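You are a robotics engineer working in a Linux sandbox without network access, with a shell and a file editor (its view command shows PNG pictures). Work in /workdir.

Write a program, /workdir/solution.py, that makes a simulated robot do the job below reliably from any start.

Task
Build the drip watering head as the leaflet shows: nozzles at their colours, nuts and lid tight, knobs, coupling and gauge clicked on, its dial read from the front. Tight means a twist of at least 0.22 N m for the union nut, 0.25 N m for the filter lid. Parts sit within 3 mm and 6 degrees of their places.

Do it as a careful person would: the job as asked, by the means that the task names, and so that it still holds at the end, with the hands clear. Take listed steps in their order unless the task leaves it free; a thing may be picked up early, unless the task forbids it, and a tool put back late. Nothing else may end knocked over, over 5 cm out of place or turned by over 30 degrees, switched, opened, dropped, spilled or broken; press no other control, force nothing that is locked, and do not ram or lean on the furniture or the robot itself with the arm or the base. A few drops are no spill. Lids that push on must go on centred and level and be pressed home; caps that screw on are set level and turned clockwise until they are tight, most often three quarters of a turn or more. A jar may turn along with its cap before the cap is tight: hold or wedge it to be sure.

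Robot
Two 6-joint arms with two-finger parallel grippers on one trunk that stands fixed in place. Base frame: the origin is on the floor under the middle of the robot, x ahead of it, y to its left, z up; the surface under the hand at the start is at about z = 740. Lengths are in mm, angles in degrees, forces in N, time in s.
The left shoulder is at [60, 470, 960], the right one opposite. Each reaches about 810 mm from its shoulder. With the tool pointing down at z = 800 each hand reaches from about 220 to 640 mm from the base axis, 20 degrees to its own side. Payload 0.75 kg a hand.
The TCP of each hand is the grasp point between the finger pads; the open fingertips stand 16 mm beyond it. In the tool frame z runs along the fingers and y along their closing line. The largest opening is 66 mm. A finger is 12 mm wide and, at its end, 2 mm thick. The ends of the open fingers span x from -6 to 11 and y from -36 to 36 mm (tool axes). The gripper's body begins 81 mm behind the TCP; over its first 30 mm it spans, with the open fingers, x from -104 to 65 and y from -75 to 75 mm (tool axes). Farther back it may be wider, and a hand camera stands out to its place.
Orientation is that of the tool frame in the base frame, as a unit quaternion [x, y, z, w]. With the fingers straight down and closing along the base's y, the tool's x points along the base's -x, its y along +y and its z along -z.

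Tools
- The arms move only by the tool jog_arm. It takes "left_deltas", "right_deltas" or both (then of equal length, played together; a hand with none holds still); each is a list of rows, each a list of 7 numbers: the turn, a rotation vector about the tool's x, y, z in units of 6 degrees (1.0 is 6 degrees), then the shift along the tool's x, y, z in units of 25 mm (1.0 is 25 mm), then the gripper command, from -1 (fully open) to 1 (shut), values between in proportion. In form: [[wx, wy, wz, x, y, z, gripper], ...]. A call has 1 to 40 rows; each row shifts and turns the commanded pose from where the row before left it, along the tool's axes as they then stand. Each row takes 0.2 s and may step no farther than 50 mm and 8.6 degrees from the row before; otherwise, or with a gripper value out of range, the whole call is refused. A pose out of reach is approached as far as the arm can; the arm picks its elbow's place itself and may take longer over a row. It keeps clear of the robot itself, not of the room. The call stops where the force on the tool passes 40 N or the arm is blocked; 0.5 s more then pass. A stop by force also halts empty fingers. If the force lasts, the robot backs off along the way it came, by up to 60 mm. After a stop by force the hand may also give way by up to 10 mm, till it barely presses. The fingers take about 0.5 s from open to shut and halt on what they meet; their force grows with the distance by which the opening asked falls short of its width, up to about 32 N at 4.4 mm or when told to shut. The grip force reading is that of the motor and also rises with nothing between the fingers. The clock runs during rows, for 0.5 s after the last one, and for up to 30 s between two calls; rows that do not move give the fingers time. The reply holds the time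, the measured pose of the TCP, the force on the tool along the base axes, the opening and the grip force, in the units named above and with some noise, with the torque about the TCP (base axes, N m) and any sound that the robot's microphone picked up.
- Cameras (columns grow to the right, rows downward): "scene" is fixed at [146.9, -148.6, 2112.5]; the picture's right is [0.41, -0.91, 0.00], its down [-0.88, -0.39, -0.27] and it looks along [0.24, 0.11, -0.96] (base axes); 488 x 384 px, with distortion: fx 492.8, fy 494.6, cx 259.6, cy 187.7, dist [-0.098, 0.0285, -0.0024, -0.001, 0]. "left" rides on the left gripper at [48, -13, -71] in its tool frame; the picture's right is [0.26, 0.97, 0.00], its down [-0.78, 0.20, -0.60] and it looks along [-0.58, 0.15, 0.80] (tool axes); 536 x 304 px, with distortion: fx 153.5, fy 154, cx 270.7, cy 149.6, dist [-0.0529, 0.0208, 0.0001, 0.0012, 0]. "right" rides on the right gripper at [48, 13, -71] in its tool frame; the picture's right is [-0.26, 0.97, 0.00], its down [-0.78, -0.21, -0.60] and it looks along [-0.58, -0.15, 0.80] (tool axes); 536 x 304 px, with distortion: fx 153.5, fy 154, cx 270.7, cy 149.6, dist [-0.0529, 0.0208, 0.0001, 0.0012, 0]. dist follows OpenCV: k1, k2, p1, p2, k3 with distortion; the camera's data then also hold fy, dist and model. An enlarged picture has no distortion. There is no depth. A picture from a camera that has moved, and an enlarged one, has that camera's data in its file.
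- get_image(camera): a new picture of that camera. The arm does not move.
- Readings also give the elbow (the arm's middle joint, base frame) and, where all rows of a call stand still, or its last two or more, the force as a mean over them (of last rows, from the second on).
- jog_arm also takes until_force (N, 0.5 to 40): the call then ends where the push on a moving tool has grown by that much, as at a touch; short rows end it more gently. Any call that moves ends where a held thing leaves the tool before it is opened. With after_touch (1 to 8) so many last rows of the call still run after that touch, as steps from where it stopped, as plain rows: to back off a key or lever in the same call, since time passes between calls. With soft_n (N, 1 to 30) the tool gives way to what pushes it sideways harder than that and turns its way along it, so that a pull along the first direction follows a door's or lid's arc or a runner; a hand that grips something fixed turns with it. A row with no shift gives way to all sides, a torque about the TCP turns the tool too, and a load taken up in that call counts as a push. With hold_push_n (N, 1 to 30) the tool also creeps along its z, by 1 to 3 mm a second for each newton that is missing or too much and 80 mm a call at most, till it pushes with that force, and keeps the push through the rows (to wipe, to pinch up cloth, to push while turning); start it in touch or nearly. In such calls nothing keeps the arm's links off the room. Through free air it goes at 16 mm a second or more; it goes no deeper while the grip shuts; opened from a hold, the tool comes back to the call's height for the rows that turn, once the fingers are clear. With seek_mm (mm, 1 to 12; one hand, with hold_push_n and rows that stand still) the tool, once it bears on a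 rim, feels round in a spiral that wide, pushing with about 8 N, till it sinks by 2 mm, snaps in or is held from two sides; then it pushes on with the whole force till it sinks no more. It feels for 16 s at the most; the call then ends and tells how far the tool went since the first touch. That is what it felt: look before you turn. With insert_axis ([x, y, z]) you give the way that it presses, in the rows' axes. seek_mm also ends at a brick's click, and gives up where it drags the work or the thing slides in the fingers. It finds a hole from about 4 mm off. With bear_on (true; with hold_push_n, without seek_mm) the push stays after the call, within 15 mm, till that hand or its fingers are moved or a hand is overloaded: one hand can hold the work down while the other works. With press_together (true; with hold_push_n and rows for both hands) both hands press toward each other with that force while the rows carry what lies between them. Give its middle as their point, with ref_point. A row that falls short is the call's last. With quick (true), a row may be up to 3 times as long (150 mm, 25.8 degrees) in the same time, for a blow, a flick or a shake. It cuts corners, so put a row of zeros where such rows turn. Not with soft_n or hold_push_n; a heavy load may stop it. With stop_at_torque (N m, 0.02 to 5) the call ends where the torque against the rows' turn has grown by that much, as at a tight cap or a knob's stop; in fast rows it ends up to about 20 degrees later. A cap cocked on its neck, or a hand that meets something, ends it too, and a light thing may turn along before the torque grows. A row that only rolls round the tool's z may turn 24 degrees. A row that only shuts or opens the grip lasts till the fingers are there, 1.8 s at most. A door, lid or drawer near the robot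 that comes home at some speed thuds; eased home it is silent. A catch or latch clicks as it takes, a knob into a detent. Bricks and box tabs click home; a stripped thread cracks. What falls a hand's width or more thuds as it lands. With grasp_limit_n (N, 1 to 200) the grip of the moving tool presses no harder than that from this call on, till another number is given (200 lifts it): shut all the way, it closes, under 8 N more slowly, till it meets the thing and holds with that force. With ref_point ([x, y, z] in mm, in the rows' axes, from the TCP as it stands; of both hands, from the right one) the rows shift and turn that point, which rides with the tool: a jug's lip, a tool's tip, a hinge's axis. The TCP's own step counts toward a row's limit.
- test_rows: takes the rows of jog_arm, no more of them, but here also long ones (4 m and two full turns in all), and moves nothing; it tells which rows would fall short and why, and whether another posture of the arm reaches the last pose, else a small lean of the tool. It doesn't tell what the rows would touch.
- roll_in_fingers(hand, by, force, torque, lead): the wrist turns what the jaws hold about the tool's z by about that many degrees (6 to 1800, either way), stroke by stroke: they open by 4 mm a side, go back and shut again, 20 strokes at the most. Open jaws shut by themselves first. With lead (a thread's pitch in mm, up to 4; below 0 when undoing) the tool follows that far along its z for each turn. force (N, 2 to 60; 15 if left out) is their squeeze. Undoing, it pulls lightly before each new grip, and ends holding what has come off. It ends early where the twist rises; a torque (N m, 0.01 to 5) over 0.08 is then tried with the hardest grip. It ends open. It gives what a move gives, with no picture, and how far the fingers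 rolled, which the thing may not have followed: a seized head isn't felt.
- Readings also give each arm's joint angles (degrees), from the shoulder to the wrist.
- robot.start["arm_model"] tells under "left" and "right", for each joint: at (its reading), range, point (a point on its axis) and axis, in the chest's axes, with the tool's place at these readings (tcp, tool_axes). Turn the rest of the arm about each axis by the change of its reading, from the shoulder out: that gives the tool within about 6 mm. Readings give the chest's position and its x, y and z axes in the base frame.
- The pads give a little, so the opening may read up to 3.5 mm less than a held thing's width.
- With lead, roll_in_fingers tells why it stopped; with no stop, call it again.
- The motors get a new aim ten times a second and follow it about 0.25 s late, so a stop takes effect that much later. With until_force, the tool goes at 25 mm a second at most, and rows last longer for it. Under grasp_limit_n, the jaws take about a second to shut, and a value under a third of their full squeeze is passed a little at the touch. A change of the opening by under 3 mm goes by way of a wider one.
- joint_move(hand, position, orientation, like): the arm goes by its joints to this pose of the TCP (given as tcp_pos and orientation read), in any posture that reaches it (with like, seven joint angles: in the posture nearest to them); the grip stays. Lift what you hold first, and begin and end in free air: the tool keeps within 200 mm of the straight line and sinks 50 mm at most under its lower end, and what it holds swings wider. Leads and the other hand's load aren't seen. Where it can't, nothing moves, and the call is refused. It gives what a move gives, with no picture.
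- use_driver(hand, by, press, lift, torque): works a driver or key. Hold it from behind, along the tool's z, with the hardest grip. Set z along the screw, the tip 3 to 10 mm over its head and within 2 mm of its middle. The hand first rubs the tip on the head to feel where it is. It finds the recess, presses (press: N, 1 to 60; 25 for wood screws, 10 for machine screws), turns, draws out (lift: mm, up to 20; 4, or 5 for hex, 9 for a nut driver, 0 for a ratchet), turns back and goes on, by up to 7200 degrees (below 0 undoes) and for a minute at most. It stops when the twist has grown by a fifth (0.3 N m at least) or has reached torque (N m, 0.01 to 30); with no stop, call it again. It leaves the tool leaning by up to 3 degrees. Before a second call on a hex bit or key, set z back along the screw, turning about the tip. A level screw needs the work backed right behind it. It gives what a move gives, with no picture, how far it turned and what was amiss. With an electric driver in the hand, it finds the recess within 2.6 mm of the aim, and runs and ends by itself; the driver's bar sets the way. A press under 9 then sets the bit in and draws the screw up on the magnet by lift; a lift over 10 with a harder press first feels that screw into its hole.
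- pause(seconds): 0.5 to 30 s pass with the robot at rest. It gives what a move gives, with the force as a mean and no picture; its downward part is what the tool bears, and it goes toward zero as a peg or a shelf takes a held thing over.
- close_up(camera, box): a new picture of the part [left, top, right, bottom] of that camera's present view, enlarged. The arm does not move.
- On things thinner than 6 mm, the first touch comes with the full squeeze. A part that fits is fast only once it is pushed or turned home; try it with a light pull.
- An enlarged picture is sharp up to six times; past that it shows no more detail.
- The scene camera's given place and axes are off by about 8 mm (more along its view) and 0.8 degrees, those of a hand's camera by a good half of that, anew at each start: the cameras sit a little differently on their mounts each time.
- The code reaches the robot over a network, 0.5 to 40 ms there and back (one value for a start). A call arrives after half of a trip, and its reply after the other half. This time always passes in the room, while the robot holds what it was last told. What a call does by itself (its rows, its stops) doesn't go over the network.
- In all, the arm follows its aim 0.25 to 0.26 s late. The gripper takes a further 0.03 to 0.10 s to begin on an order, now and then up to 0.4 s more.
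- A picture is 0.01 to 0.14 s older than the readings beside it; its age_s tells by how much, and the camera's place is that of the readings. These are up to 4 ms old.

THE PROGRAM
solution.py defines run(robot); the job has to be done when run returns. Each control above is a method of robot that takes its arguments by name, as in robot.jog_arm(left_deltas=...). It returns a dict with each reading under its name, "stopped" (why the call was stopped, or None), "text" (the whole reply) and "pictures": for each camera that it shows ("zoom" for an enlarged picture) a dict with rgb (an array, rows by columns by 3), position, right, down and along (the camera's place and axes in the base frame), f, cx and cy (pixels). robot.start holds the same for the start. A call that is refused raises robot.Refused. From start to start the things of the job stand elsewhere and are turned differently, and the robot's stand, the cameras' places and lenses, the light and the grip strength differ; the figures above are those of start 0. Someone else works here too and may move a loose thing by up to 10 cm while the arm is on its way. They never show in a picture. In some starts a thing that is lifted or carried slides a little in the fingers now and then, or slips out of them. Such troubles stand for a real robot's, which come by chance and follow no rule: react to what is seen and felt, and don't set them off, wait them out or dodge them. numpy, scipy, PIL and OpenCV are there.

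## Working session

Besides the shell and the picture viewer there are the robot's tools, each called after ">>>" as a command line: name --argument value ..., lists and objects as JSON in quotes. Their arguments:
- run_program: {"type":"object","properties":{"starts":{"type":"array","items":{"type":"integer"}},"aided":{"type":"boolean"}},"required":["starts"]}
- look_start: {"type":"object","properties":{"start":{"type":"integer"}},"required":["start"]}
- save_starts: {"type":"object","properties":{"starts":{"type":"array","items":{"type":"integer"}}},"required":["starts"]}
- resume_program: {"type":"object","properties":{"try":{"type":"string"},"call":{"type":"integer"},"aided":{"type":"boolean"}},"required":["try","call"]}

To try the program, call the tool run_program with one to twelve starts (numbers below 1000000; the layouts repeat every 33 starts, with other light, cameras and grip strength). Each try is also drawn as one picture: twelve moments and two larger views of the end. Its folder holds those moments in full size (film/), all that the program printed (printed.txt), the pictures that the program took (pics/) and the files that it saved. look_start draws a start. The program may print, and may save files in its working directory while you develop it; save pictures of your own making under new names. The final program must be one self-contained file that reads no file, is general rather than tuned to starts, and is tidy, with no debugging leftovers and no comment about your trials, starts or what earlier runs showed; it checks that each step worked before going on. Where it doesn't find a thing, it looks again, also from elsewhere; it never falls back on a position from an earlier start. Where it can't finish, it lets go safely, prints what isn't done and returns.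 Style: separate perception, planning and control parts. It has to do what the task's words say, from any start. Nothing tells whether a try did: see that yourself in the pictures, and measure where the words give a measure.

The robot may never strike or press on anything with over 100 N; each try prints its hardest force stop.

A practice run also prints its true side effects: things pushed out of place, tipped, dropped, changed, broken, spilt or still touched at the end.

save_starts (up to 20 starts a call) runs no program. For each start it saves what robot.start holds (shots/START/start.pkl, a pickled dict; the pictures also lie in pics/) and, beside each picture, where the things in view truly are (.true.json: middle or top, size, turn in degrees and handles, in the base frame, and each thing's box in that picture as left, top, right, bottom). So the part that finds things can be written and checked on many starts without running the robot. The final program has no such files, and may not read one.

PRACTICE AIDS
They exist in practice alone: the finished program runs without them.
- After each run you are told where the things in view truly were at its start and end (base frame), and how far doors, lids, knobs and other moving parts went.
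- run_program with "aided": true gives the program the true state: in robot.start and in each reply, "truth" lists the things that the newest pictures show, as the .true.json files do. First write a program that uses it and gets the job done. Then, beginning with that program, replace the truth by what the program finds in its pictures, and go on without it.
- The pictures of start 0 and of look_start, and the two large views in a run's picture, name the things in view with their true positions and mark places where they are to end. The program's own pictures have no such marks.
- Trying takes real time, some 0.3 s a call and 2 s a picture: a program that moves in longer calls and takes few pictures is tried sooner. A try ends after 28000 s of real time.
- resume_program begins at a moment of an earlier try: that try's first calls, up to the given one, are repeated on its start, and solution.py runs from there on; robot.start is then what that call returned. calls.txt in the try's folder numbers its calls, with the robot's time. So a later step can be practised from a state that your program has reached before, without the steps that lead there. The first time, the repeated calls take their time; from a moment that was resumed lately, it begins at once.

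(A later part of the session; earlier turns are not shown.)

View /workdir/dev/m3.png

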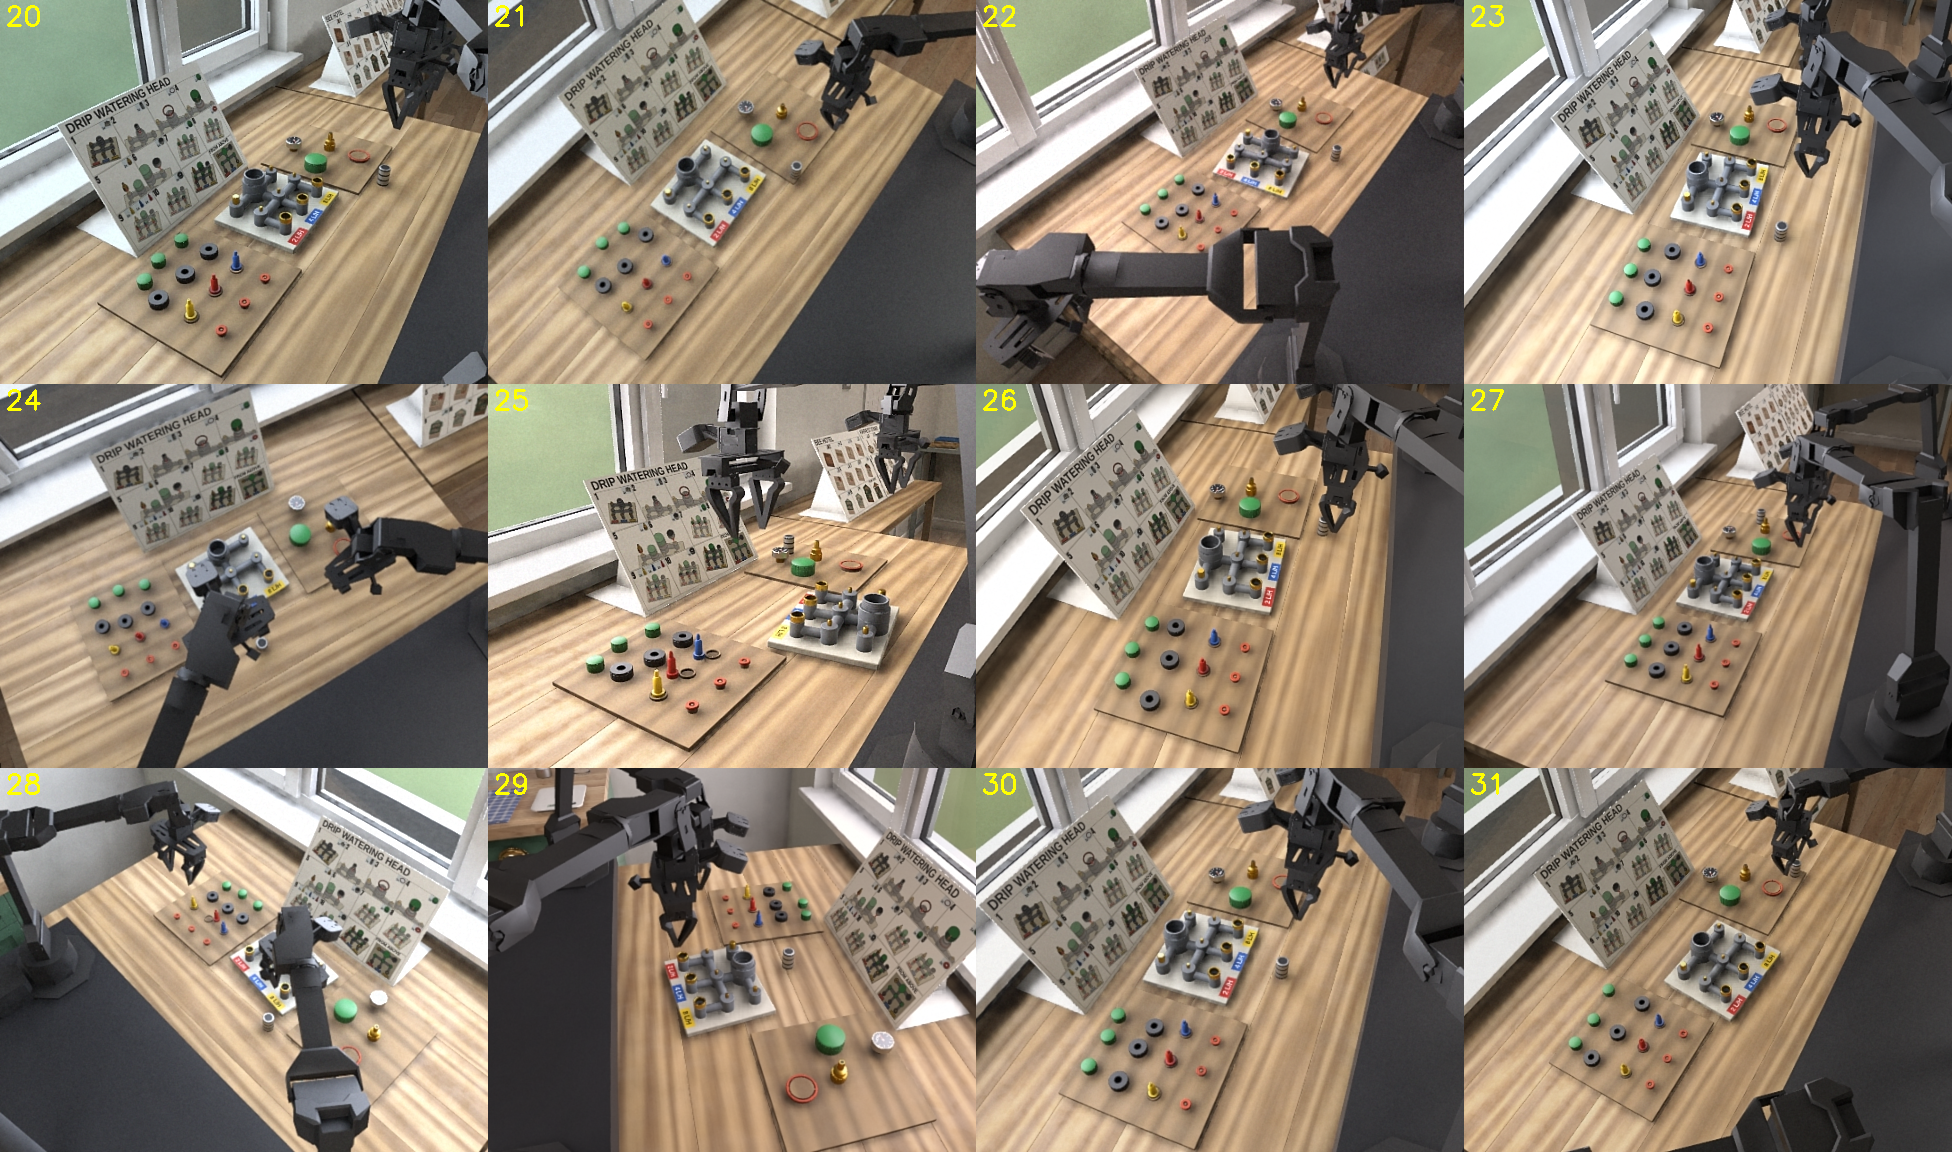

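```bash
cd /workdir; cat > solution.py <<'E'
import numpy as np, cv2
def run(robot):
    for k,b in enumerate([[80,10,210,112],[180,10,310,112],[90,90,220,210],[190,70,320,172],[220,120,380,246],[300,80,460,206],[90,190,210,300],[170,200,310,340]]):
        r=robot.close_up(camera='scene',box=b)
        p=r['pictures']['zoom']
        print({a:(v if a!='rgb' else v.shape) for a,v in p.items()})
        print(r.keys())
    print(r['text'])
    print(robot.start['truth'])
    print([a for a in dir(robot)])
E
```

```text
(no output)
```

>>> run_program --starts '[7]' --aided true

```text
start 7: the program ran to its end; ended at 0 s after 8 calls; force stops 0; side effects: none; picture: runs/004_start7/film.png
truly, at the start (base frame, mm): manifold plate middle [510.0, 101.0, 779.0], turned -166.0 degrees; rubber seal middle [440.0, 450.0, 757.0], turned -90.0 degrees; red nozzle middle [505.0, 380.0, 771.0], turned -90.0 degrees; rubber seal middle [440.0, 380.0, 757.0], turned -90.0 degrees; blue nozzle middle [505.0, 310.0, 771.0], turned -90.0 degrees; rubber seal middle [440.0, 310.0, 757.0], turned -90.0 degrees; yellow nozzle middle [505.0, 450.0, 771.0], turned -90.0 degrees; filter screen middle [624.0, -86.0, 772.0], turned 14.0 degrees; filter gasket middle [448.0, -210.0, 757.0], turned -89.0 degrees; union nut middle [575.0, 455.0, 756.0], turned -90.0 degrees; valve knob middle [643.0, 450.0, 758.0], turned -90.0 degrees; union nut middle [575.0, 380.0, 756.0], turned -90.0 degrees; valve knob middle [662.0, 399.0, 758.0], turned -110.0 degrees; union nut middle [575.0, 305.0, 756.0], turned -90.0 degrees; valve knob middle [658.0, 317.0, 758.0], turned 35.0 degrees; filter lid middle [537.0, -119.0, 763.0], turned -89.0 degrees
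truly, at the end (base frame, mm): manifold plate middle [510.0, 101.0, 779.0], turned -166.0 degrees; rubber seal middle [440.0, 450.0, 757.0], turned -90.0 degrees; red nozzle middle [505.0, 380.0, 771.0], turned -90.0 degrees; rubber seal middle [440.0, 380.0, 757.0], turned -90.0 degrees; blue nozzle middle [505.0, 310.0, 771.0], turned -90.0 degrees; rubber seal middle [440.0, 310.0, 757.0], turned -90.0 degrees; yellow nozzle middle [505.0, 450.0, 771.0], turned -90.0 degrees; filter screen middle [624.0, -86.0, 772.0], turned 14.0 degrees; filter gasket middle [448.0, -210.0, 757.0], turned -89.0 degrees; union nut middle [575.0, 455.0, 756.0], turned -90.0 degrees; valve knob middle [643.0, 450.0, 758.0], turned -90.0 degrees; union nut middle [575.0, 380.0, 756.0], turned -90.0 degrees; valve knob middle [662.0, 399.0, 758.0], turned -110.0 degrees; union nut middle [575.0, 305.0, 756.0], turned -90.0 degrees; valve knob middle [658.0, 317.0, 758.0], turned 35.0 degrees; filter lid middle [537.0, -119.0, 763.0], turned -89.0 degrees
 [20.0, 20.0, 5.0], 'yaw': -90.0, 'tilt': 0, 'foot_top_z': [755.0, 760.0]}, {'name': 'red nozzle', 'centre': [505.0, 380.0, 771.0], 'size': [20.0, 20.0, 46.0], 'yaw': -90.0, 'tilt': 0, 'foot_top_z': [748.0, 794.0]}, {'name': 'rubber seal', 'centre': [440.0, 380.0, 757.0], 'size': [20.0, 20.0, 5.0], 'yaw': -90.0, 'tilt': 0, 'foot_top_z': [755.0, 760.0]}, {'name': 'blue nozzle', 'centre': [505.0, 310.0, 771.0], 'size': [20.0, 20.0, 46.0], 'yaw': -90.0, 'tilt': 0, 'foot_top_z': [748.0, 794.0]}, {'name': 'rubber seal', 'centre': [440.0, 310.0, 757.0], 'size': [20.0, 20.0, 5.0], 'yaw': -90.0, 'tilt': 0, 'foot_top_z': [755.0, 760.0]}, {'name': 'yellow nozzle', 'centre': [505.0, 450.0, 771.0], 'size': [20.0, 20.0, 46.0], 'yaw': -90.0, 'tilt':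 0, 'foot_top_z': [748.0, 794.0]}, {'name': 'filter screen', 'centre': [624.0, -86.0, 772.0], 'size': [28.0, 28.0, 48.0], 'yaw': 14.0, 'tilt': 0, 'foot_top_z': [748.0, 796.0]}, {'name': 'filter gasket', 'centre': [448.0, -210.0, 757.0], 'size': [58.0, 58.0, 4.0], 'yaw': -89.0, 'tilt': 0, 'foot_top_z': [755.0, 759.0]}, {'name': 'union nut', 'centre': [575.0, 455.0, 756.0], 'size': [36.0, 36.0, 16.0], 'yaw': -90.0, 'tilt': 0, 'foot_top_z': [748.0, 764.0]}, {'name': 'valve knob', 'centre': [643.0, 450.0, 758.0], 'size': [28.0, 28.0, 20.0], 'yaw': -90.0, 'tilt': 0, 'foot_top_z': [748.0, 768.0]}, {'name': 'union nut', 'centre': [575.0, 380.0, 756.0], 'size': [36.0, 36.0, 16.0], 'yaw': -90.0, 'tilt': 0, 'foot_top_z': [748.0, 764.0]}, {'name': 'valve knob', 'centre': [662.0, 399.0, 758.0], 'size': [28.0, 28.0, 20.0], 'yaw': -110.0, 'tilt': 0, 'foot_top_z': [748.0, 768.0]}, {'name': 'union nut', 'centre': [575.0, 305.0, 756.0], 'size': [36.0, 36.0, 16.0], 'yaw': -90.0, 'tilt': 0, 'foot_top_z': [748.0, 764.0]}, {'name': 'valve knob', 'centre': [658.0, 317.0, 758.0], 'size': [28.0, 28.0, 20.0], 'yaw': 35.0, 'tilt': 0, 'foot_top_z': [748.0, 768.0]}, {'name': 'filter lid', 'centre': [537.0, -119.0, 763.0], 'size': [58.0, 58.0, 30.0], 'yaw': -89.0, 'tilt': 0, 'foot_top_z': [748.0, 778.0]}]
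['Refused', '__class__', '__delattr__', '__dict__', '__dir__', '__doc__', '__eq__', '__firstlineno__', '__format__', '__ge__', '__getattr__', '__getattribute__', '__getstate__', '__gt__', '__hash__', '__init__', '__init_subclass__', '__le__', '__lt__', '__module__', '__ne__', '__new__', '__reduce__', '__reduce_ex__', '__repr__', '__setattr__', '__sizeof__', '__static_attributes__', '__str__', '__subclasshook__', '__weakref__', '_answer', '_n', 'start']
```

```bash
cd /workdir; ls -R runs/004_start7; head -c 2500 runs/004_start7/printed.txt; cat runs/004_start7/calls.txt
```

```text
runs/004_start7:
calls.txt
film
film.png
pics
printed.txt
solution.py

runs/004_start7/film:
00_0s.png
01_0s.png
02_0s.png
03_0s.png
04_0s.png
05_0s.png
06_0s.png
07_0s.png
08_0s.png
09_0s.png
10_0s.png
11_0s.png

runs/004_start7/pics:
000_left.json
000_left.png
000_right.json
000_right.png
000_scene.json
000_scene.png
001_zoom.json
001_zoom.png
002_zoom.json
002_zoom.png
003_zoom.json
003_zoom.png
004_zoom.json
004_zoom.png
005_zoom.json
005_zoom.png
006_zoom.json
006_zoom.png
007_zoom.json
007_zoom.png
008_zoom.json
008_zoom.png
{'position': array([  96.3,  761.6, 1388.3]), 'right': array([-0.7855, -0.6189,  0.    ]), 'down': array([-0.3889,  0.4935, -0.778 ]), 'along': array([ 0.4815, -0.6111, -0.6283]), 'f': 1797.3, 'cx': 669.1, 'cy': 659.9, 'age_s': 0.041, 'rgb': (385, 488, 3)}
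dict_keys(['stopped', 'text', '3.65 times; it has an f, cx and cy of its own', 'truth', 'pictures'])
{'position': array([  96.3,  761.6, 1388.3]), 'right': array([-0.7855, -0.6189,  0.    ]), 'down': array([-0.3889,  0.4935, -0.778 ]), 'along': array([ 0.4815, -0.6111, -0.6283]), 'f': 1826.6, 'cx': 298.4, 'cy': 664.6, 'age_s': 0.047, 'rgb': (385, 488, 3)}
dict_keys(['stopped', 'text', '3.71 times; it has an f, cx and cy of its own', 'truth', 'pictures'])
{'position': array([  96.3,  761.6, 1388.3]), 'right': array([-0.7855, -0.6189,  0.    ]), 'down': array([-0.3889,  0.4935, -0.778 ]), 'along': array([ 0.4815, -0.6111, -0.6283]), 'f': 1568.2, 'cx': 580.4, 'cy': 313.2, 'age_s': 0.03, 'rgb': (385, 488, 3)}
dict_keys(['stopped', 'text', '3.18 times; it has an f, cx and cy of its own', 'truth', 'pictures'])
{'position': array([  96.3,  761.6, 1388.3]), 'right': array([-0.7855, -0.6189,  0.    ]), 'down': array([-0.3889,  0.4935, -0.778 ]), 'along': array([ 0.4815, -0.6111, -0.6283]), 'f': 1839.2, 'cx': 261.0, 'cy': 441.8, 'age_s': 0.027, 'rgb': (385, 488, 3)}
dict_keys(['stopped', 'text', '3.73 times; it has an f, cx and cy of its own', 'truth', 'pictures'])
{'position': array([  96.3,  761.6, 1388.3]), 'right': array([-0.7855, -0.6189,  0.    ]), 'down': array([-0.3889,  0.4935, -0.778 ]), 'along': array([ 0.4815, -0.6111, -0.6283]), 'f': 1492.3, 'cx': 120.2, 'cy': 206.5, 'age_s': 0.033, 'rgb': (385, 488, 3)}
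dict_keys(['stopped', 'text', '3.03 times; it has an f, cx and cy of its own', 'truth', 'pictures'])
{'position': array([  96.3,  761.6, 1388.3]), 'right': array([-0.7855, -0.6189,  0.    ]), 'down': array([-0.3889,  0.4935, -0.778 ]), 'along': array([ 0.4815, -0.6111, -0.6283]), 'f': 1464.5, 'cx': -120.3, 'cy': 327.0, 'age_s': 0.04, 'rgb': (385, 488, 3)}
dict_keys(['stopped', 'text', '2.97 times; it has an f, cx and cy of its own', 'truth', 'pictures'])
{'position': array([  96.3,  761.6, 1388.3]), 'right': array([-0.7855, -0.6189,  0.    ]), 'down': array([-0.3889,  0.4935, -0.778 ]), 'along': array([ 0.4815, -0.6111, -0.6283]), 'f': 1700.4, 'cx': 626.8, 'cy': -8.1, 'age_s': 0.046, 'rgb': (385, 488, 3)}
dict_keys(['stopped', 'text', '3.45 times; it has an f, cx and cy of its own', 'truth', 'pictures1 0.0 s close_up
2 0.1 s close_up
3 0.1 s close_up
4 0.2 s close_up
5 0.2 s close_up
6 0.2 s close_up
7 0.3 s close_up
8 0.3 s close_up
```

View /workdir/runs/004_start7/film.png

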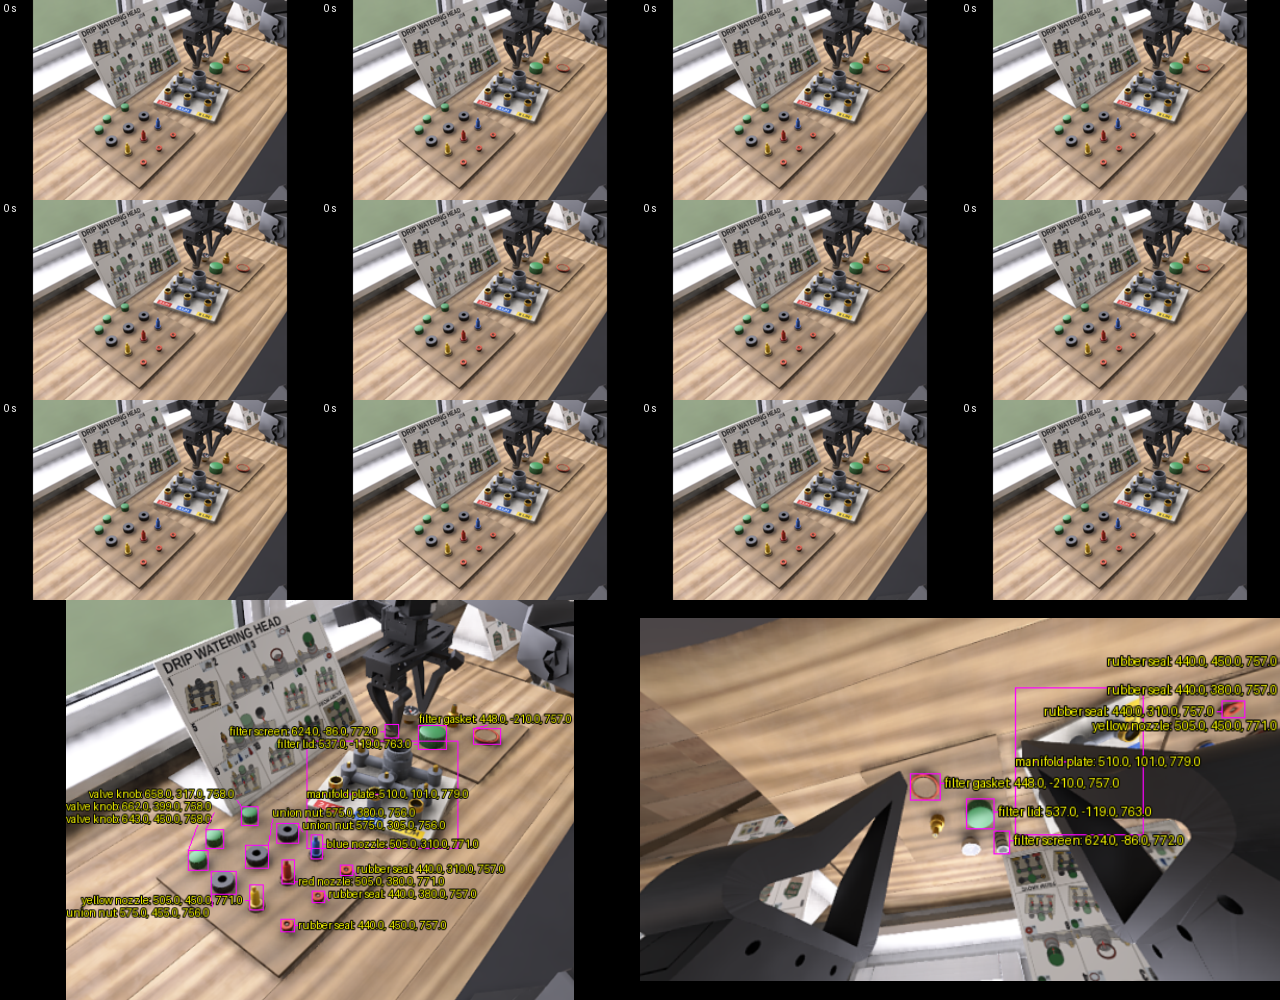

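```bash
cd /workdir; cat > dev/tile.py <<'E'
import cv2,numpy as np,sys
# tile.py out cols scale files...
out=sys.argv[1];cols=int(sys.argv[2]);sc=float(sys.argv[3])
import os
ims=[]
for f in sys.argv[4:]:
    im=cv2.imread(f); im=cv2.resize(im,None,fx=sc,fy=sc,interpolation=cv2.INTER_CUBIC if sc>1 else cv2.INTER_AREA)
    cv2.putText(im,os.path.basename(f)[:-4],(3,14),0,0.5,(0,255,255),1); ims.append(im)
h=max(i.shape[0] for i in ims);w=max(i.shape[1] for i in ims)
ims=[cv2.copyMakeBorder(i,0,h-i.shape[0],0,w-i.shape[1],0) for i in ims]
while len(ims)%cols: ims.append(ims[0]*0)
cv2.imwrite(out,np.vstack([np.hstack(ims[i:i+cols]) for i in range(0,len(ims),cols)]))
E
python3 dev/tile.py dev/t.png 2 1.8 runs/004_start7/pics/00[1-4]_zoom.png; python3 dev/tile.py dev/t2.png 2 1.8 runs/004_start7/pics/00[5-8]_zoom.png
```

```text
(no output)
```

View /workdir/dev/t.png

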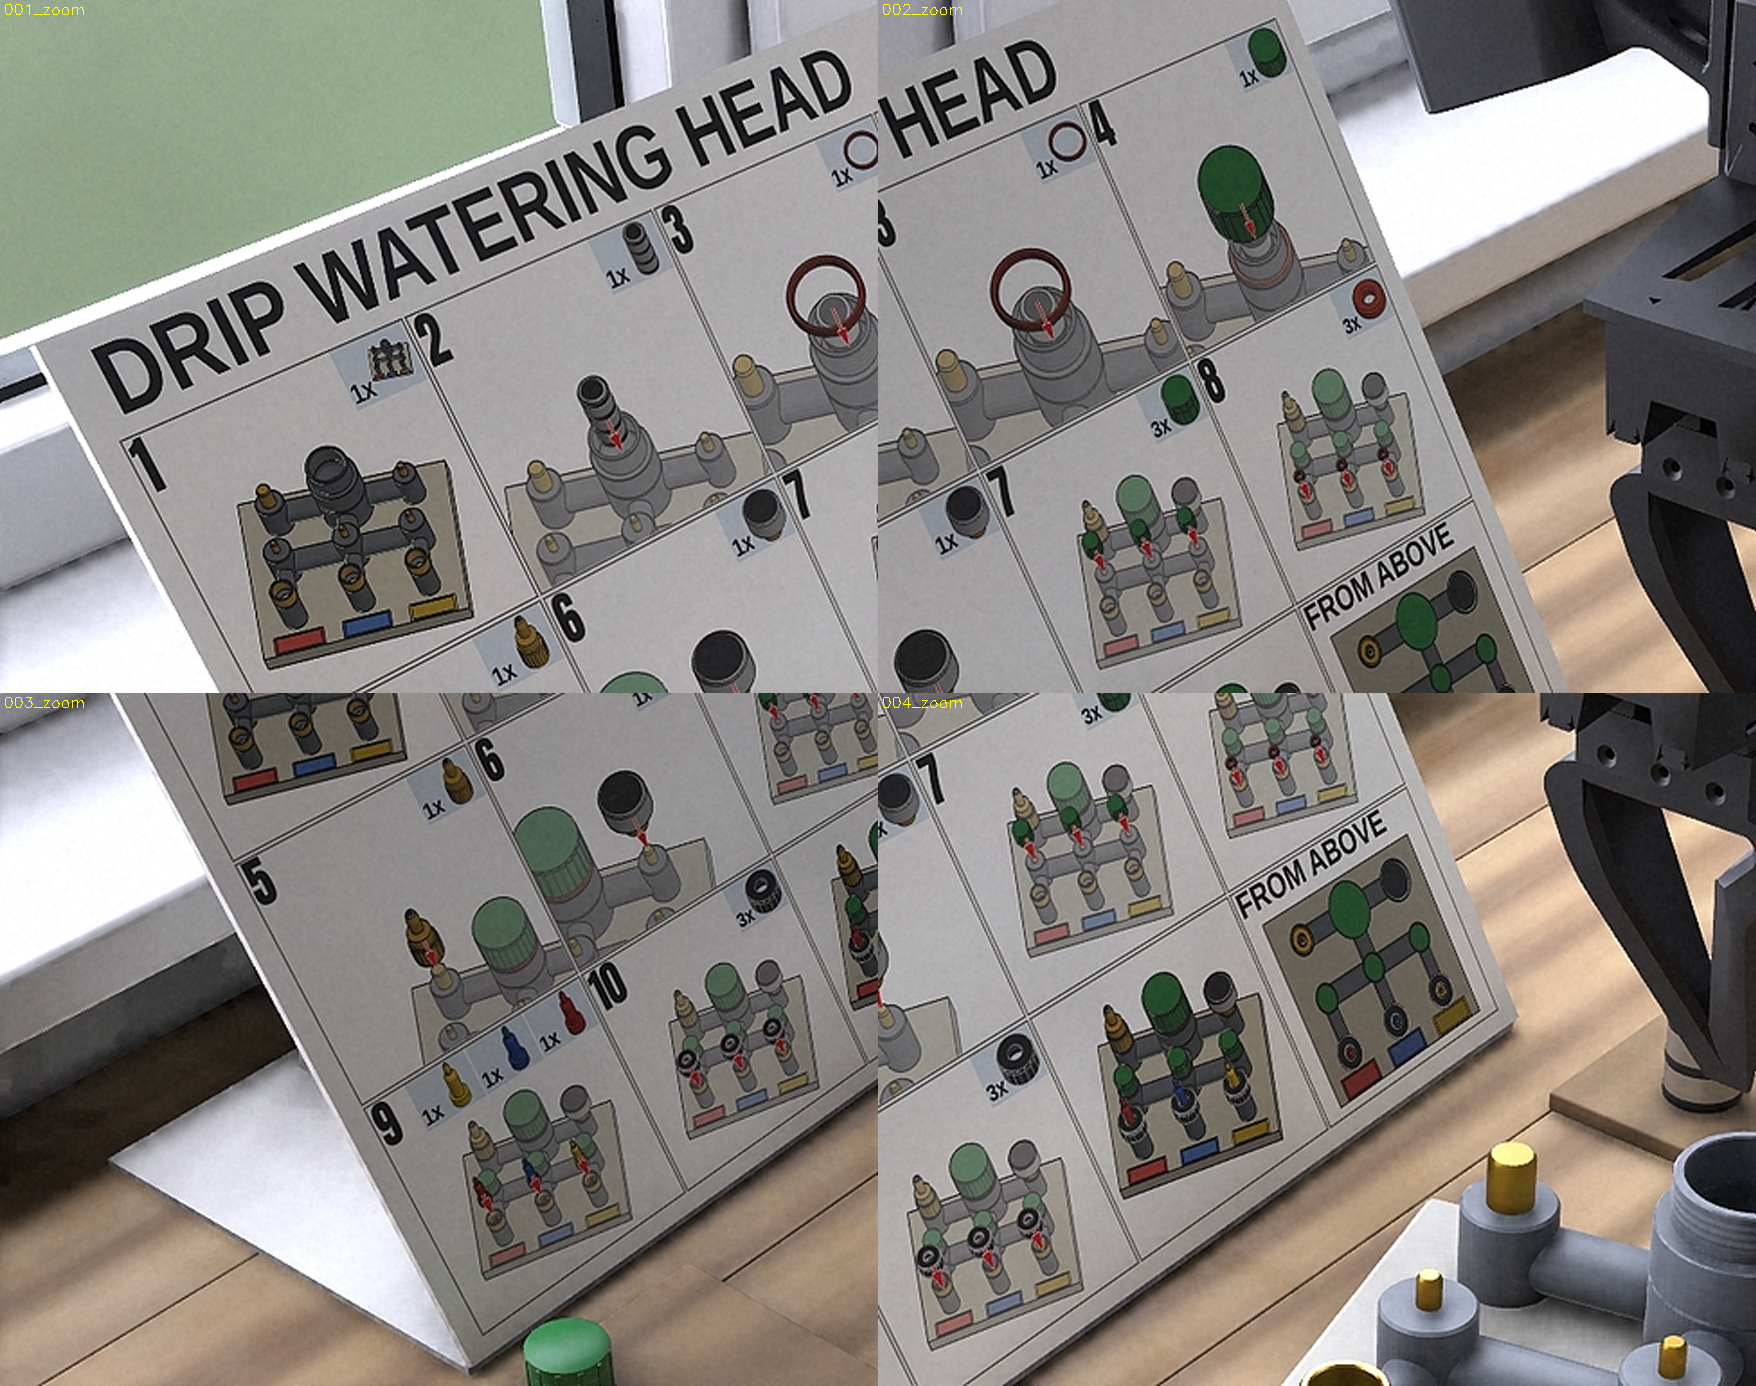

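View /workdir/dev/t2.png

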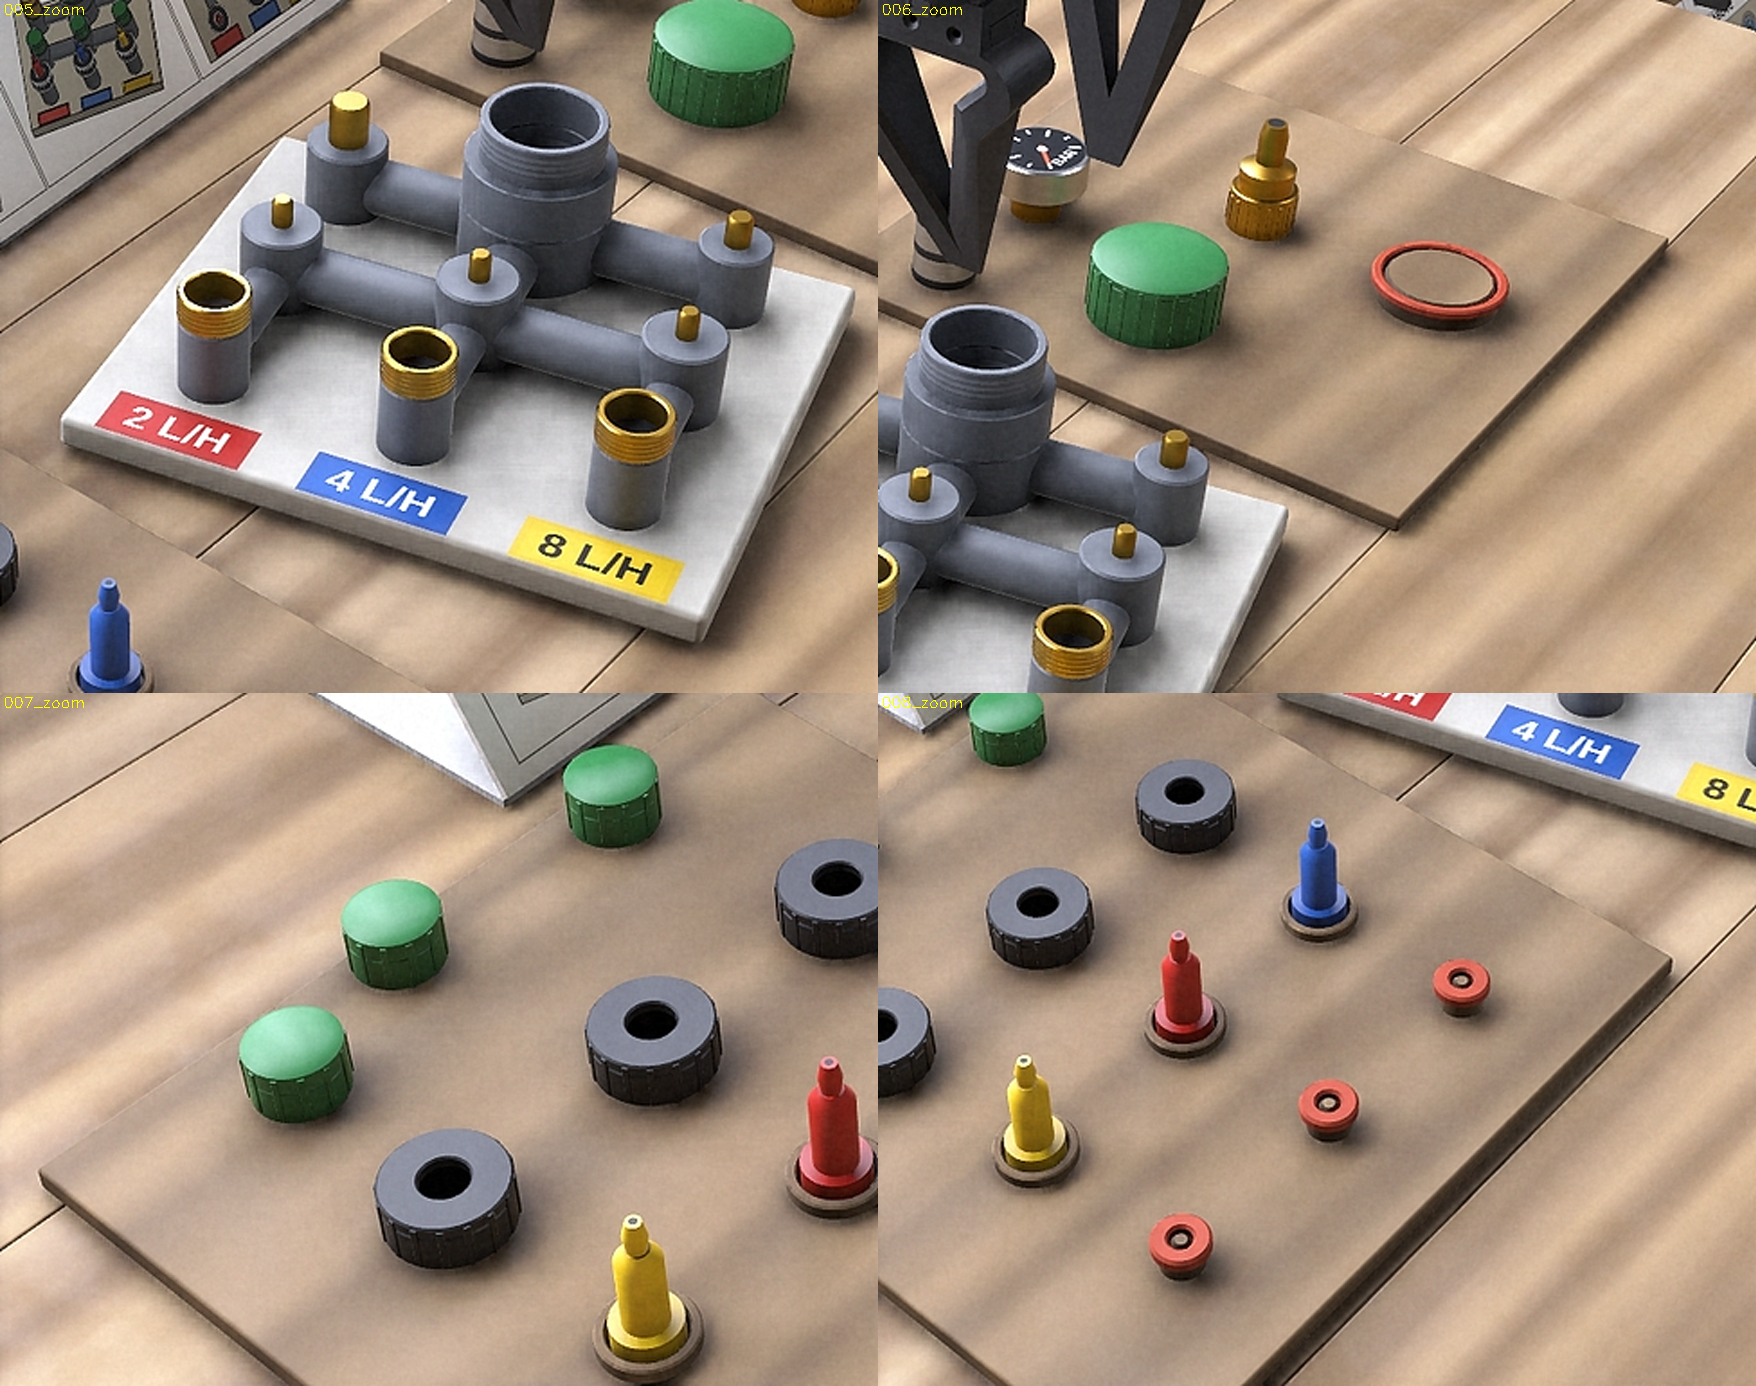

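```bash
cd /workdir; cat > solution.py <<'E'
import numpy as np, cv2, time, pickle, os
from scipy.spatial.transform import Rotation as Rot
LOG=[]
def run(robot):
    print(os.getcwd(), os.listdir('.'))
    cmd={}
    st={'r':robot.start}
    def pose(h):
        r=st['r']; return np.array(r[h+'_tcp_pos']),Rot.from_quat(r[h+'_orientation']).as_matrix()
    def call(name,**k):
        t=time.time(); r=getattr(robot,name)(**k); dt=time.time()-t
        if 'left_tcp_pos' in r: st['r']=r
        LOG.append((name,k,dict(r)))
        return r,dt
    def show(tag,h,r,dt):
        p,R=pose(h)
        print(tag,'t',r['time_s'],'real %.2f'%dt,p,'err',np.round(p-cmd[h][0],1),np.round(Rot.from_matrix(R@cmd[h][1].T).as_rotvec(degrees=True),2),'F',r[h+'_wrist_force'],r[h+'_torque'],list(r['pictures']),r['stopped'])
    def move(h,p1,R1,g=-1,step=30,still=0):
        p0,R0=cmd[h]
        rv=Rot.from_matrix(R0.T@R1).as_rotvec(degrees=True)
        n=int(max(1,np.ceil(np.linalg.norm(p1-p0)/step),np.ceil(np.linalg.norm(rv)/7)))
        rows=[];R=R0
        for i in range(n):
            rows.append(list(rv/n/6)+list(R.T@(p1-p0)/n/25)+[g]); R=R@Rot.from_rotvec(rv/n,degrees=True).as_matrix()
        rows+=[[0]*6+[g]]*still
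        cmd[h]=(np.array(p1,float),R1)
        r,dt=call('jog_arm',**{h+'_deltas':rows}); show('move',h,r,dt); return r
    D=np.diag([-1.,1,-1])
    for h in('left','right'): cmd[h]=pose(h)
    r=move('right',np.array([330,-350,1000.]),D)
    print(r['text'])
    move('left',np.array([450,100,950.]),D)
    for i in range(3): move('left',cmd['left'][0],D)
    for d in ([1,0,0],)*6+([-1,0,0],)*8+([0,1,0],)*6+([0,-1,0],)*8+([0,0,1],)*6+([0,0,-1],)*8:
        move('left',cmd['left'][0]+d,D)
    for i in range(3):
        r,dt=call('get_image',camera='left'); print(dt, r.keys())
    r,dt=call('close_up',camera='left',box=[180,60,360,200]); print(dt,r['pictures']['zoom']['rgb'].shape,r['text'])
    r,dt=call('get_image',camera='scene'); print(dt)
    r,dt=call('pause',seconds=5); print(dt,r['text'])
    r,dt=call('test_rows',left_deltas=[[0,0,0,-10,0,0,-1]]); print(dt,r)
    pickle.dump(LOG,open('log.pkl','wb'))
E
```

```text
(no output)
```

>>> run_program --starts '[0]' --aided true

```text
start 0: the program ran to its end; ended at 43 s after 54 calls; force stops 0; side effects: none; picture: runs/005_start0/film.png
truly, at the start (base frame, mm): manifold plate middle [572.0, 48.0, 779.0], turned -92.0 degrees; rubber seal middle [440.0, 400.0, 757.0], turned -90.0 degrees; red nozzle middle [505.0, 330.0, 771.0], turned -90.0 degrees; rubber seal middle [440.0, 330.0, 757.0], turned -90.0 degrees; blue nozzle middle [505.0, 260.0, 771.0], turned -90.0 degrees; rubber seal middle [440.0, 260.0, 757.0], turned -90.0 degrees; yellow nozzle middle [505.0, 400.0, 771.0], turned -90.0 degrees; filter screen middle [617.0, -327.0, 772.0], turned -9.0 degrees; filter gasket middle [442.0, -257.0, 757.0], turned -91.0 degrees; union nut middle [575.0, 405.0, 756.0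], turned -90.0 degrees; valve knob middle [643.0, 400.0, 758.0], turned -90.0 degrees; union nut middle [575.0, 330.0, 756.0], turned -90.0 degrees; valve knob middle [643.0, 330.0, 758.0], turned -90.0 degrees; union nut middle [575.0, 255.0, 756.0], turned -90.0 degrees; valve knob middle [655.0, 245.0, 758.0], turned 162.0 degrees; filter lid middle [534.0, -168.0, 763.0], turned -91.0 degrees
truly, at the end (base frame, mm): manifold plate middle [572.0, 48.0, 779.0], turned -92.0 degrees; rubber seal middle [440.0, 400.0, 757.0], turned -90.0 degrees; red nozzle middle [505.0, 330.0, 771.0], turned -90.0 degrees; rubber seal middle [440.0, 330.0, 757.0], turned -90.0 degrees; blue nozzle middle [505.0, 260.0, 771.0], turned -90.0 degrees; rubber seal middle [440.0, 260.0, 757.0], turned -90.0 degrees; yellow nozzle middle [505.0, 400.0, 771.0], turned -90.0 degrees; filter screen middle [617.0, -327.0, 772.0], turned -9.0 degrees; filter gasket middle [442.0, -257.0, 757.0], turned -91.0 degrees; union nut middle [575.0, 405.0, 756.0], turned -90.0 degrees; valve knob middle [643.0, 400.0, 758.0], turned -90.0 degrees; union nut middle [575.0, 330.0, 756.0], turned -90.0 degrees; valve knob middle [643.0, 330.0, 758.0], turned -90.0 degrees; union nut middle [575.0, 255.0, 756.0], turned -90.0 degrees; valve knob middle [655.0, 245.0, 758.0], turned 162.0 degrees; filter lid middle [534.0, -168.0, 763.0], turned -91.0 degrees
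 0.0 degrees; no clear posture reaches the last pose from here)', 'left hand would fall short': 'row 1 (row 1: the arm is stretched; short by 201.0 mm and 0.0 degrees; no clear posture reaches the last pose from here)', 'truth': [{'name': 'manifold plate', 'centre': [572.0, 48.0, 779.0], 'size': [240.0, 200.0, 79.0], 'yaw': -92.0, 'tilt': 0, 'foot_top_z': [740.0, 819.0]}, {'name': 'rubber seal', 'centre': [440.0, 400.0, 757.0], 'size': [20.0, 20.0, 5.0], 'yaw': -90.0, 'tilt': 0, 'foot_top_z': [755.0, 760.0]}, {'name': 'red nozzle', 'centre': [505.0, 330.0, 771.0], 'size': [20.0, 20.0, 46.0], 'yaw': -90.0, 'tilt': 0, 'foot_top_z': [748.0, 794.0]}, {'name': 'rubber seal', 'centre': [440.0, 330.0, 757.0], 'size': [20.0, 20.0, 5.0], 'yaw': -90.0, 'tilt': 0, 'foot_top_z': [755.0, 760.0]}, {'name': 'blue nozzle', 'centre': [505.0, 260.0, 771.0], 'size': [20.0, 20.0, 46.0], 'yaw': -90.0, 'tilt': 0, 'foot_top_z': [748.0, 794.0]}, {'name': 'rubber seal', 'centre': [440.0, 260.0, 757.0], 'size': [20.0, 20.0, 5.0], 'yaw': -90.0, 'tilt': 0, 'foot_top_z': [755.0, 760.0]}, {'name': 'yellow nozzle', 'centre': [505.0, 400.0, 771.0], 'size': [20.0, 20.0, 46.0], 'yaw': -90.0, 'tilt': 0, 'foot_top_z': [748.0, 794.0]}, {'name': 'filter screen', 'centre': [617.0, -327.0, 772.0], 'size': [28.0, 28.0, 48.0], 'yaw': -9.0, 'tilt': 0, 'foot_top_z': [748.0, 796.0]}, {'name': 'filter gasket', 'centre': [442.0, -257.0, 757.0], 'size': [58.0, 58.0, 4.0], 'yaw': -91.0, 'tilt': 0, 'foot_top_z': [755.0, 759.0]}, {'name': 'union nut', 'centre': [575.0, 405.0, 756.0], 'size': [36.0, 36.0, 16.0], 'yaw': -90.0, 'tilt': 0, 'foot_top_z': [748.0, 764.0]}, {'name': 'valve knob', 'centre': [643.0, 400.0, 758.0], 'size': [28.0, 28.0, 20.0], 'yaw': -90.0, 'tilt': 0, 'foot_top_z': [748.0, 768.0]}, {'name': 'union nut',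 'centre': [575.0, 330.0, 756.0], 'size': [36.0, 36.0, 16.0], 'yaw': -90.0, 'tilt': 0, 'foot_top_z': [748.0, 764.0]}, {'name': 'valve knob', 'centre': [643.0, 330.0, 758.0], 'size': [28.0, 28.0, 20.0], 'yaw': -90.0, 'tilt': 0, 'foot_top_z': [748.0, 768.0]}, {'name': 'union nut', 'centre': [575.0, 255.0, 756.0], 'size': [36.0, 36.0, 16.0], 'yaw': -90.0, 'tilt': 0, 'foot_top_z': [748.0, 764.0]}, {'name': 'valve knob', 'centre': [655.0, 245.0, 758.0], 'size': [28.0, 28.0, 20.0], 'yaw': 162.0, 'tilt': 0, 'foot_top_z': [748.0, 768.0]}, {'name': 'filter lid', 'centre': [534.0, -168.0, 763.0], 'size': [58.0, 58.0, 30.0], 'yaw': -91.0, 'tilt': 0, 'foot_top_z': [748.0, 778.0]}], 'pictures': {}}
```

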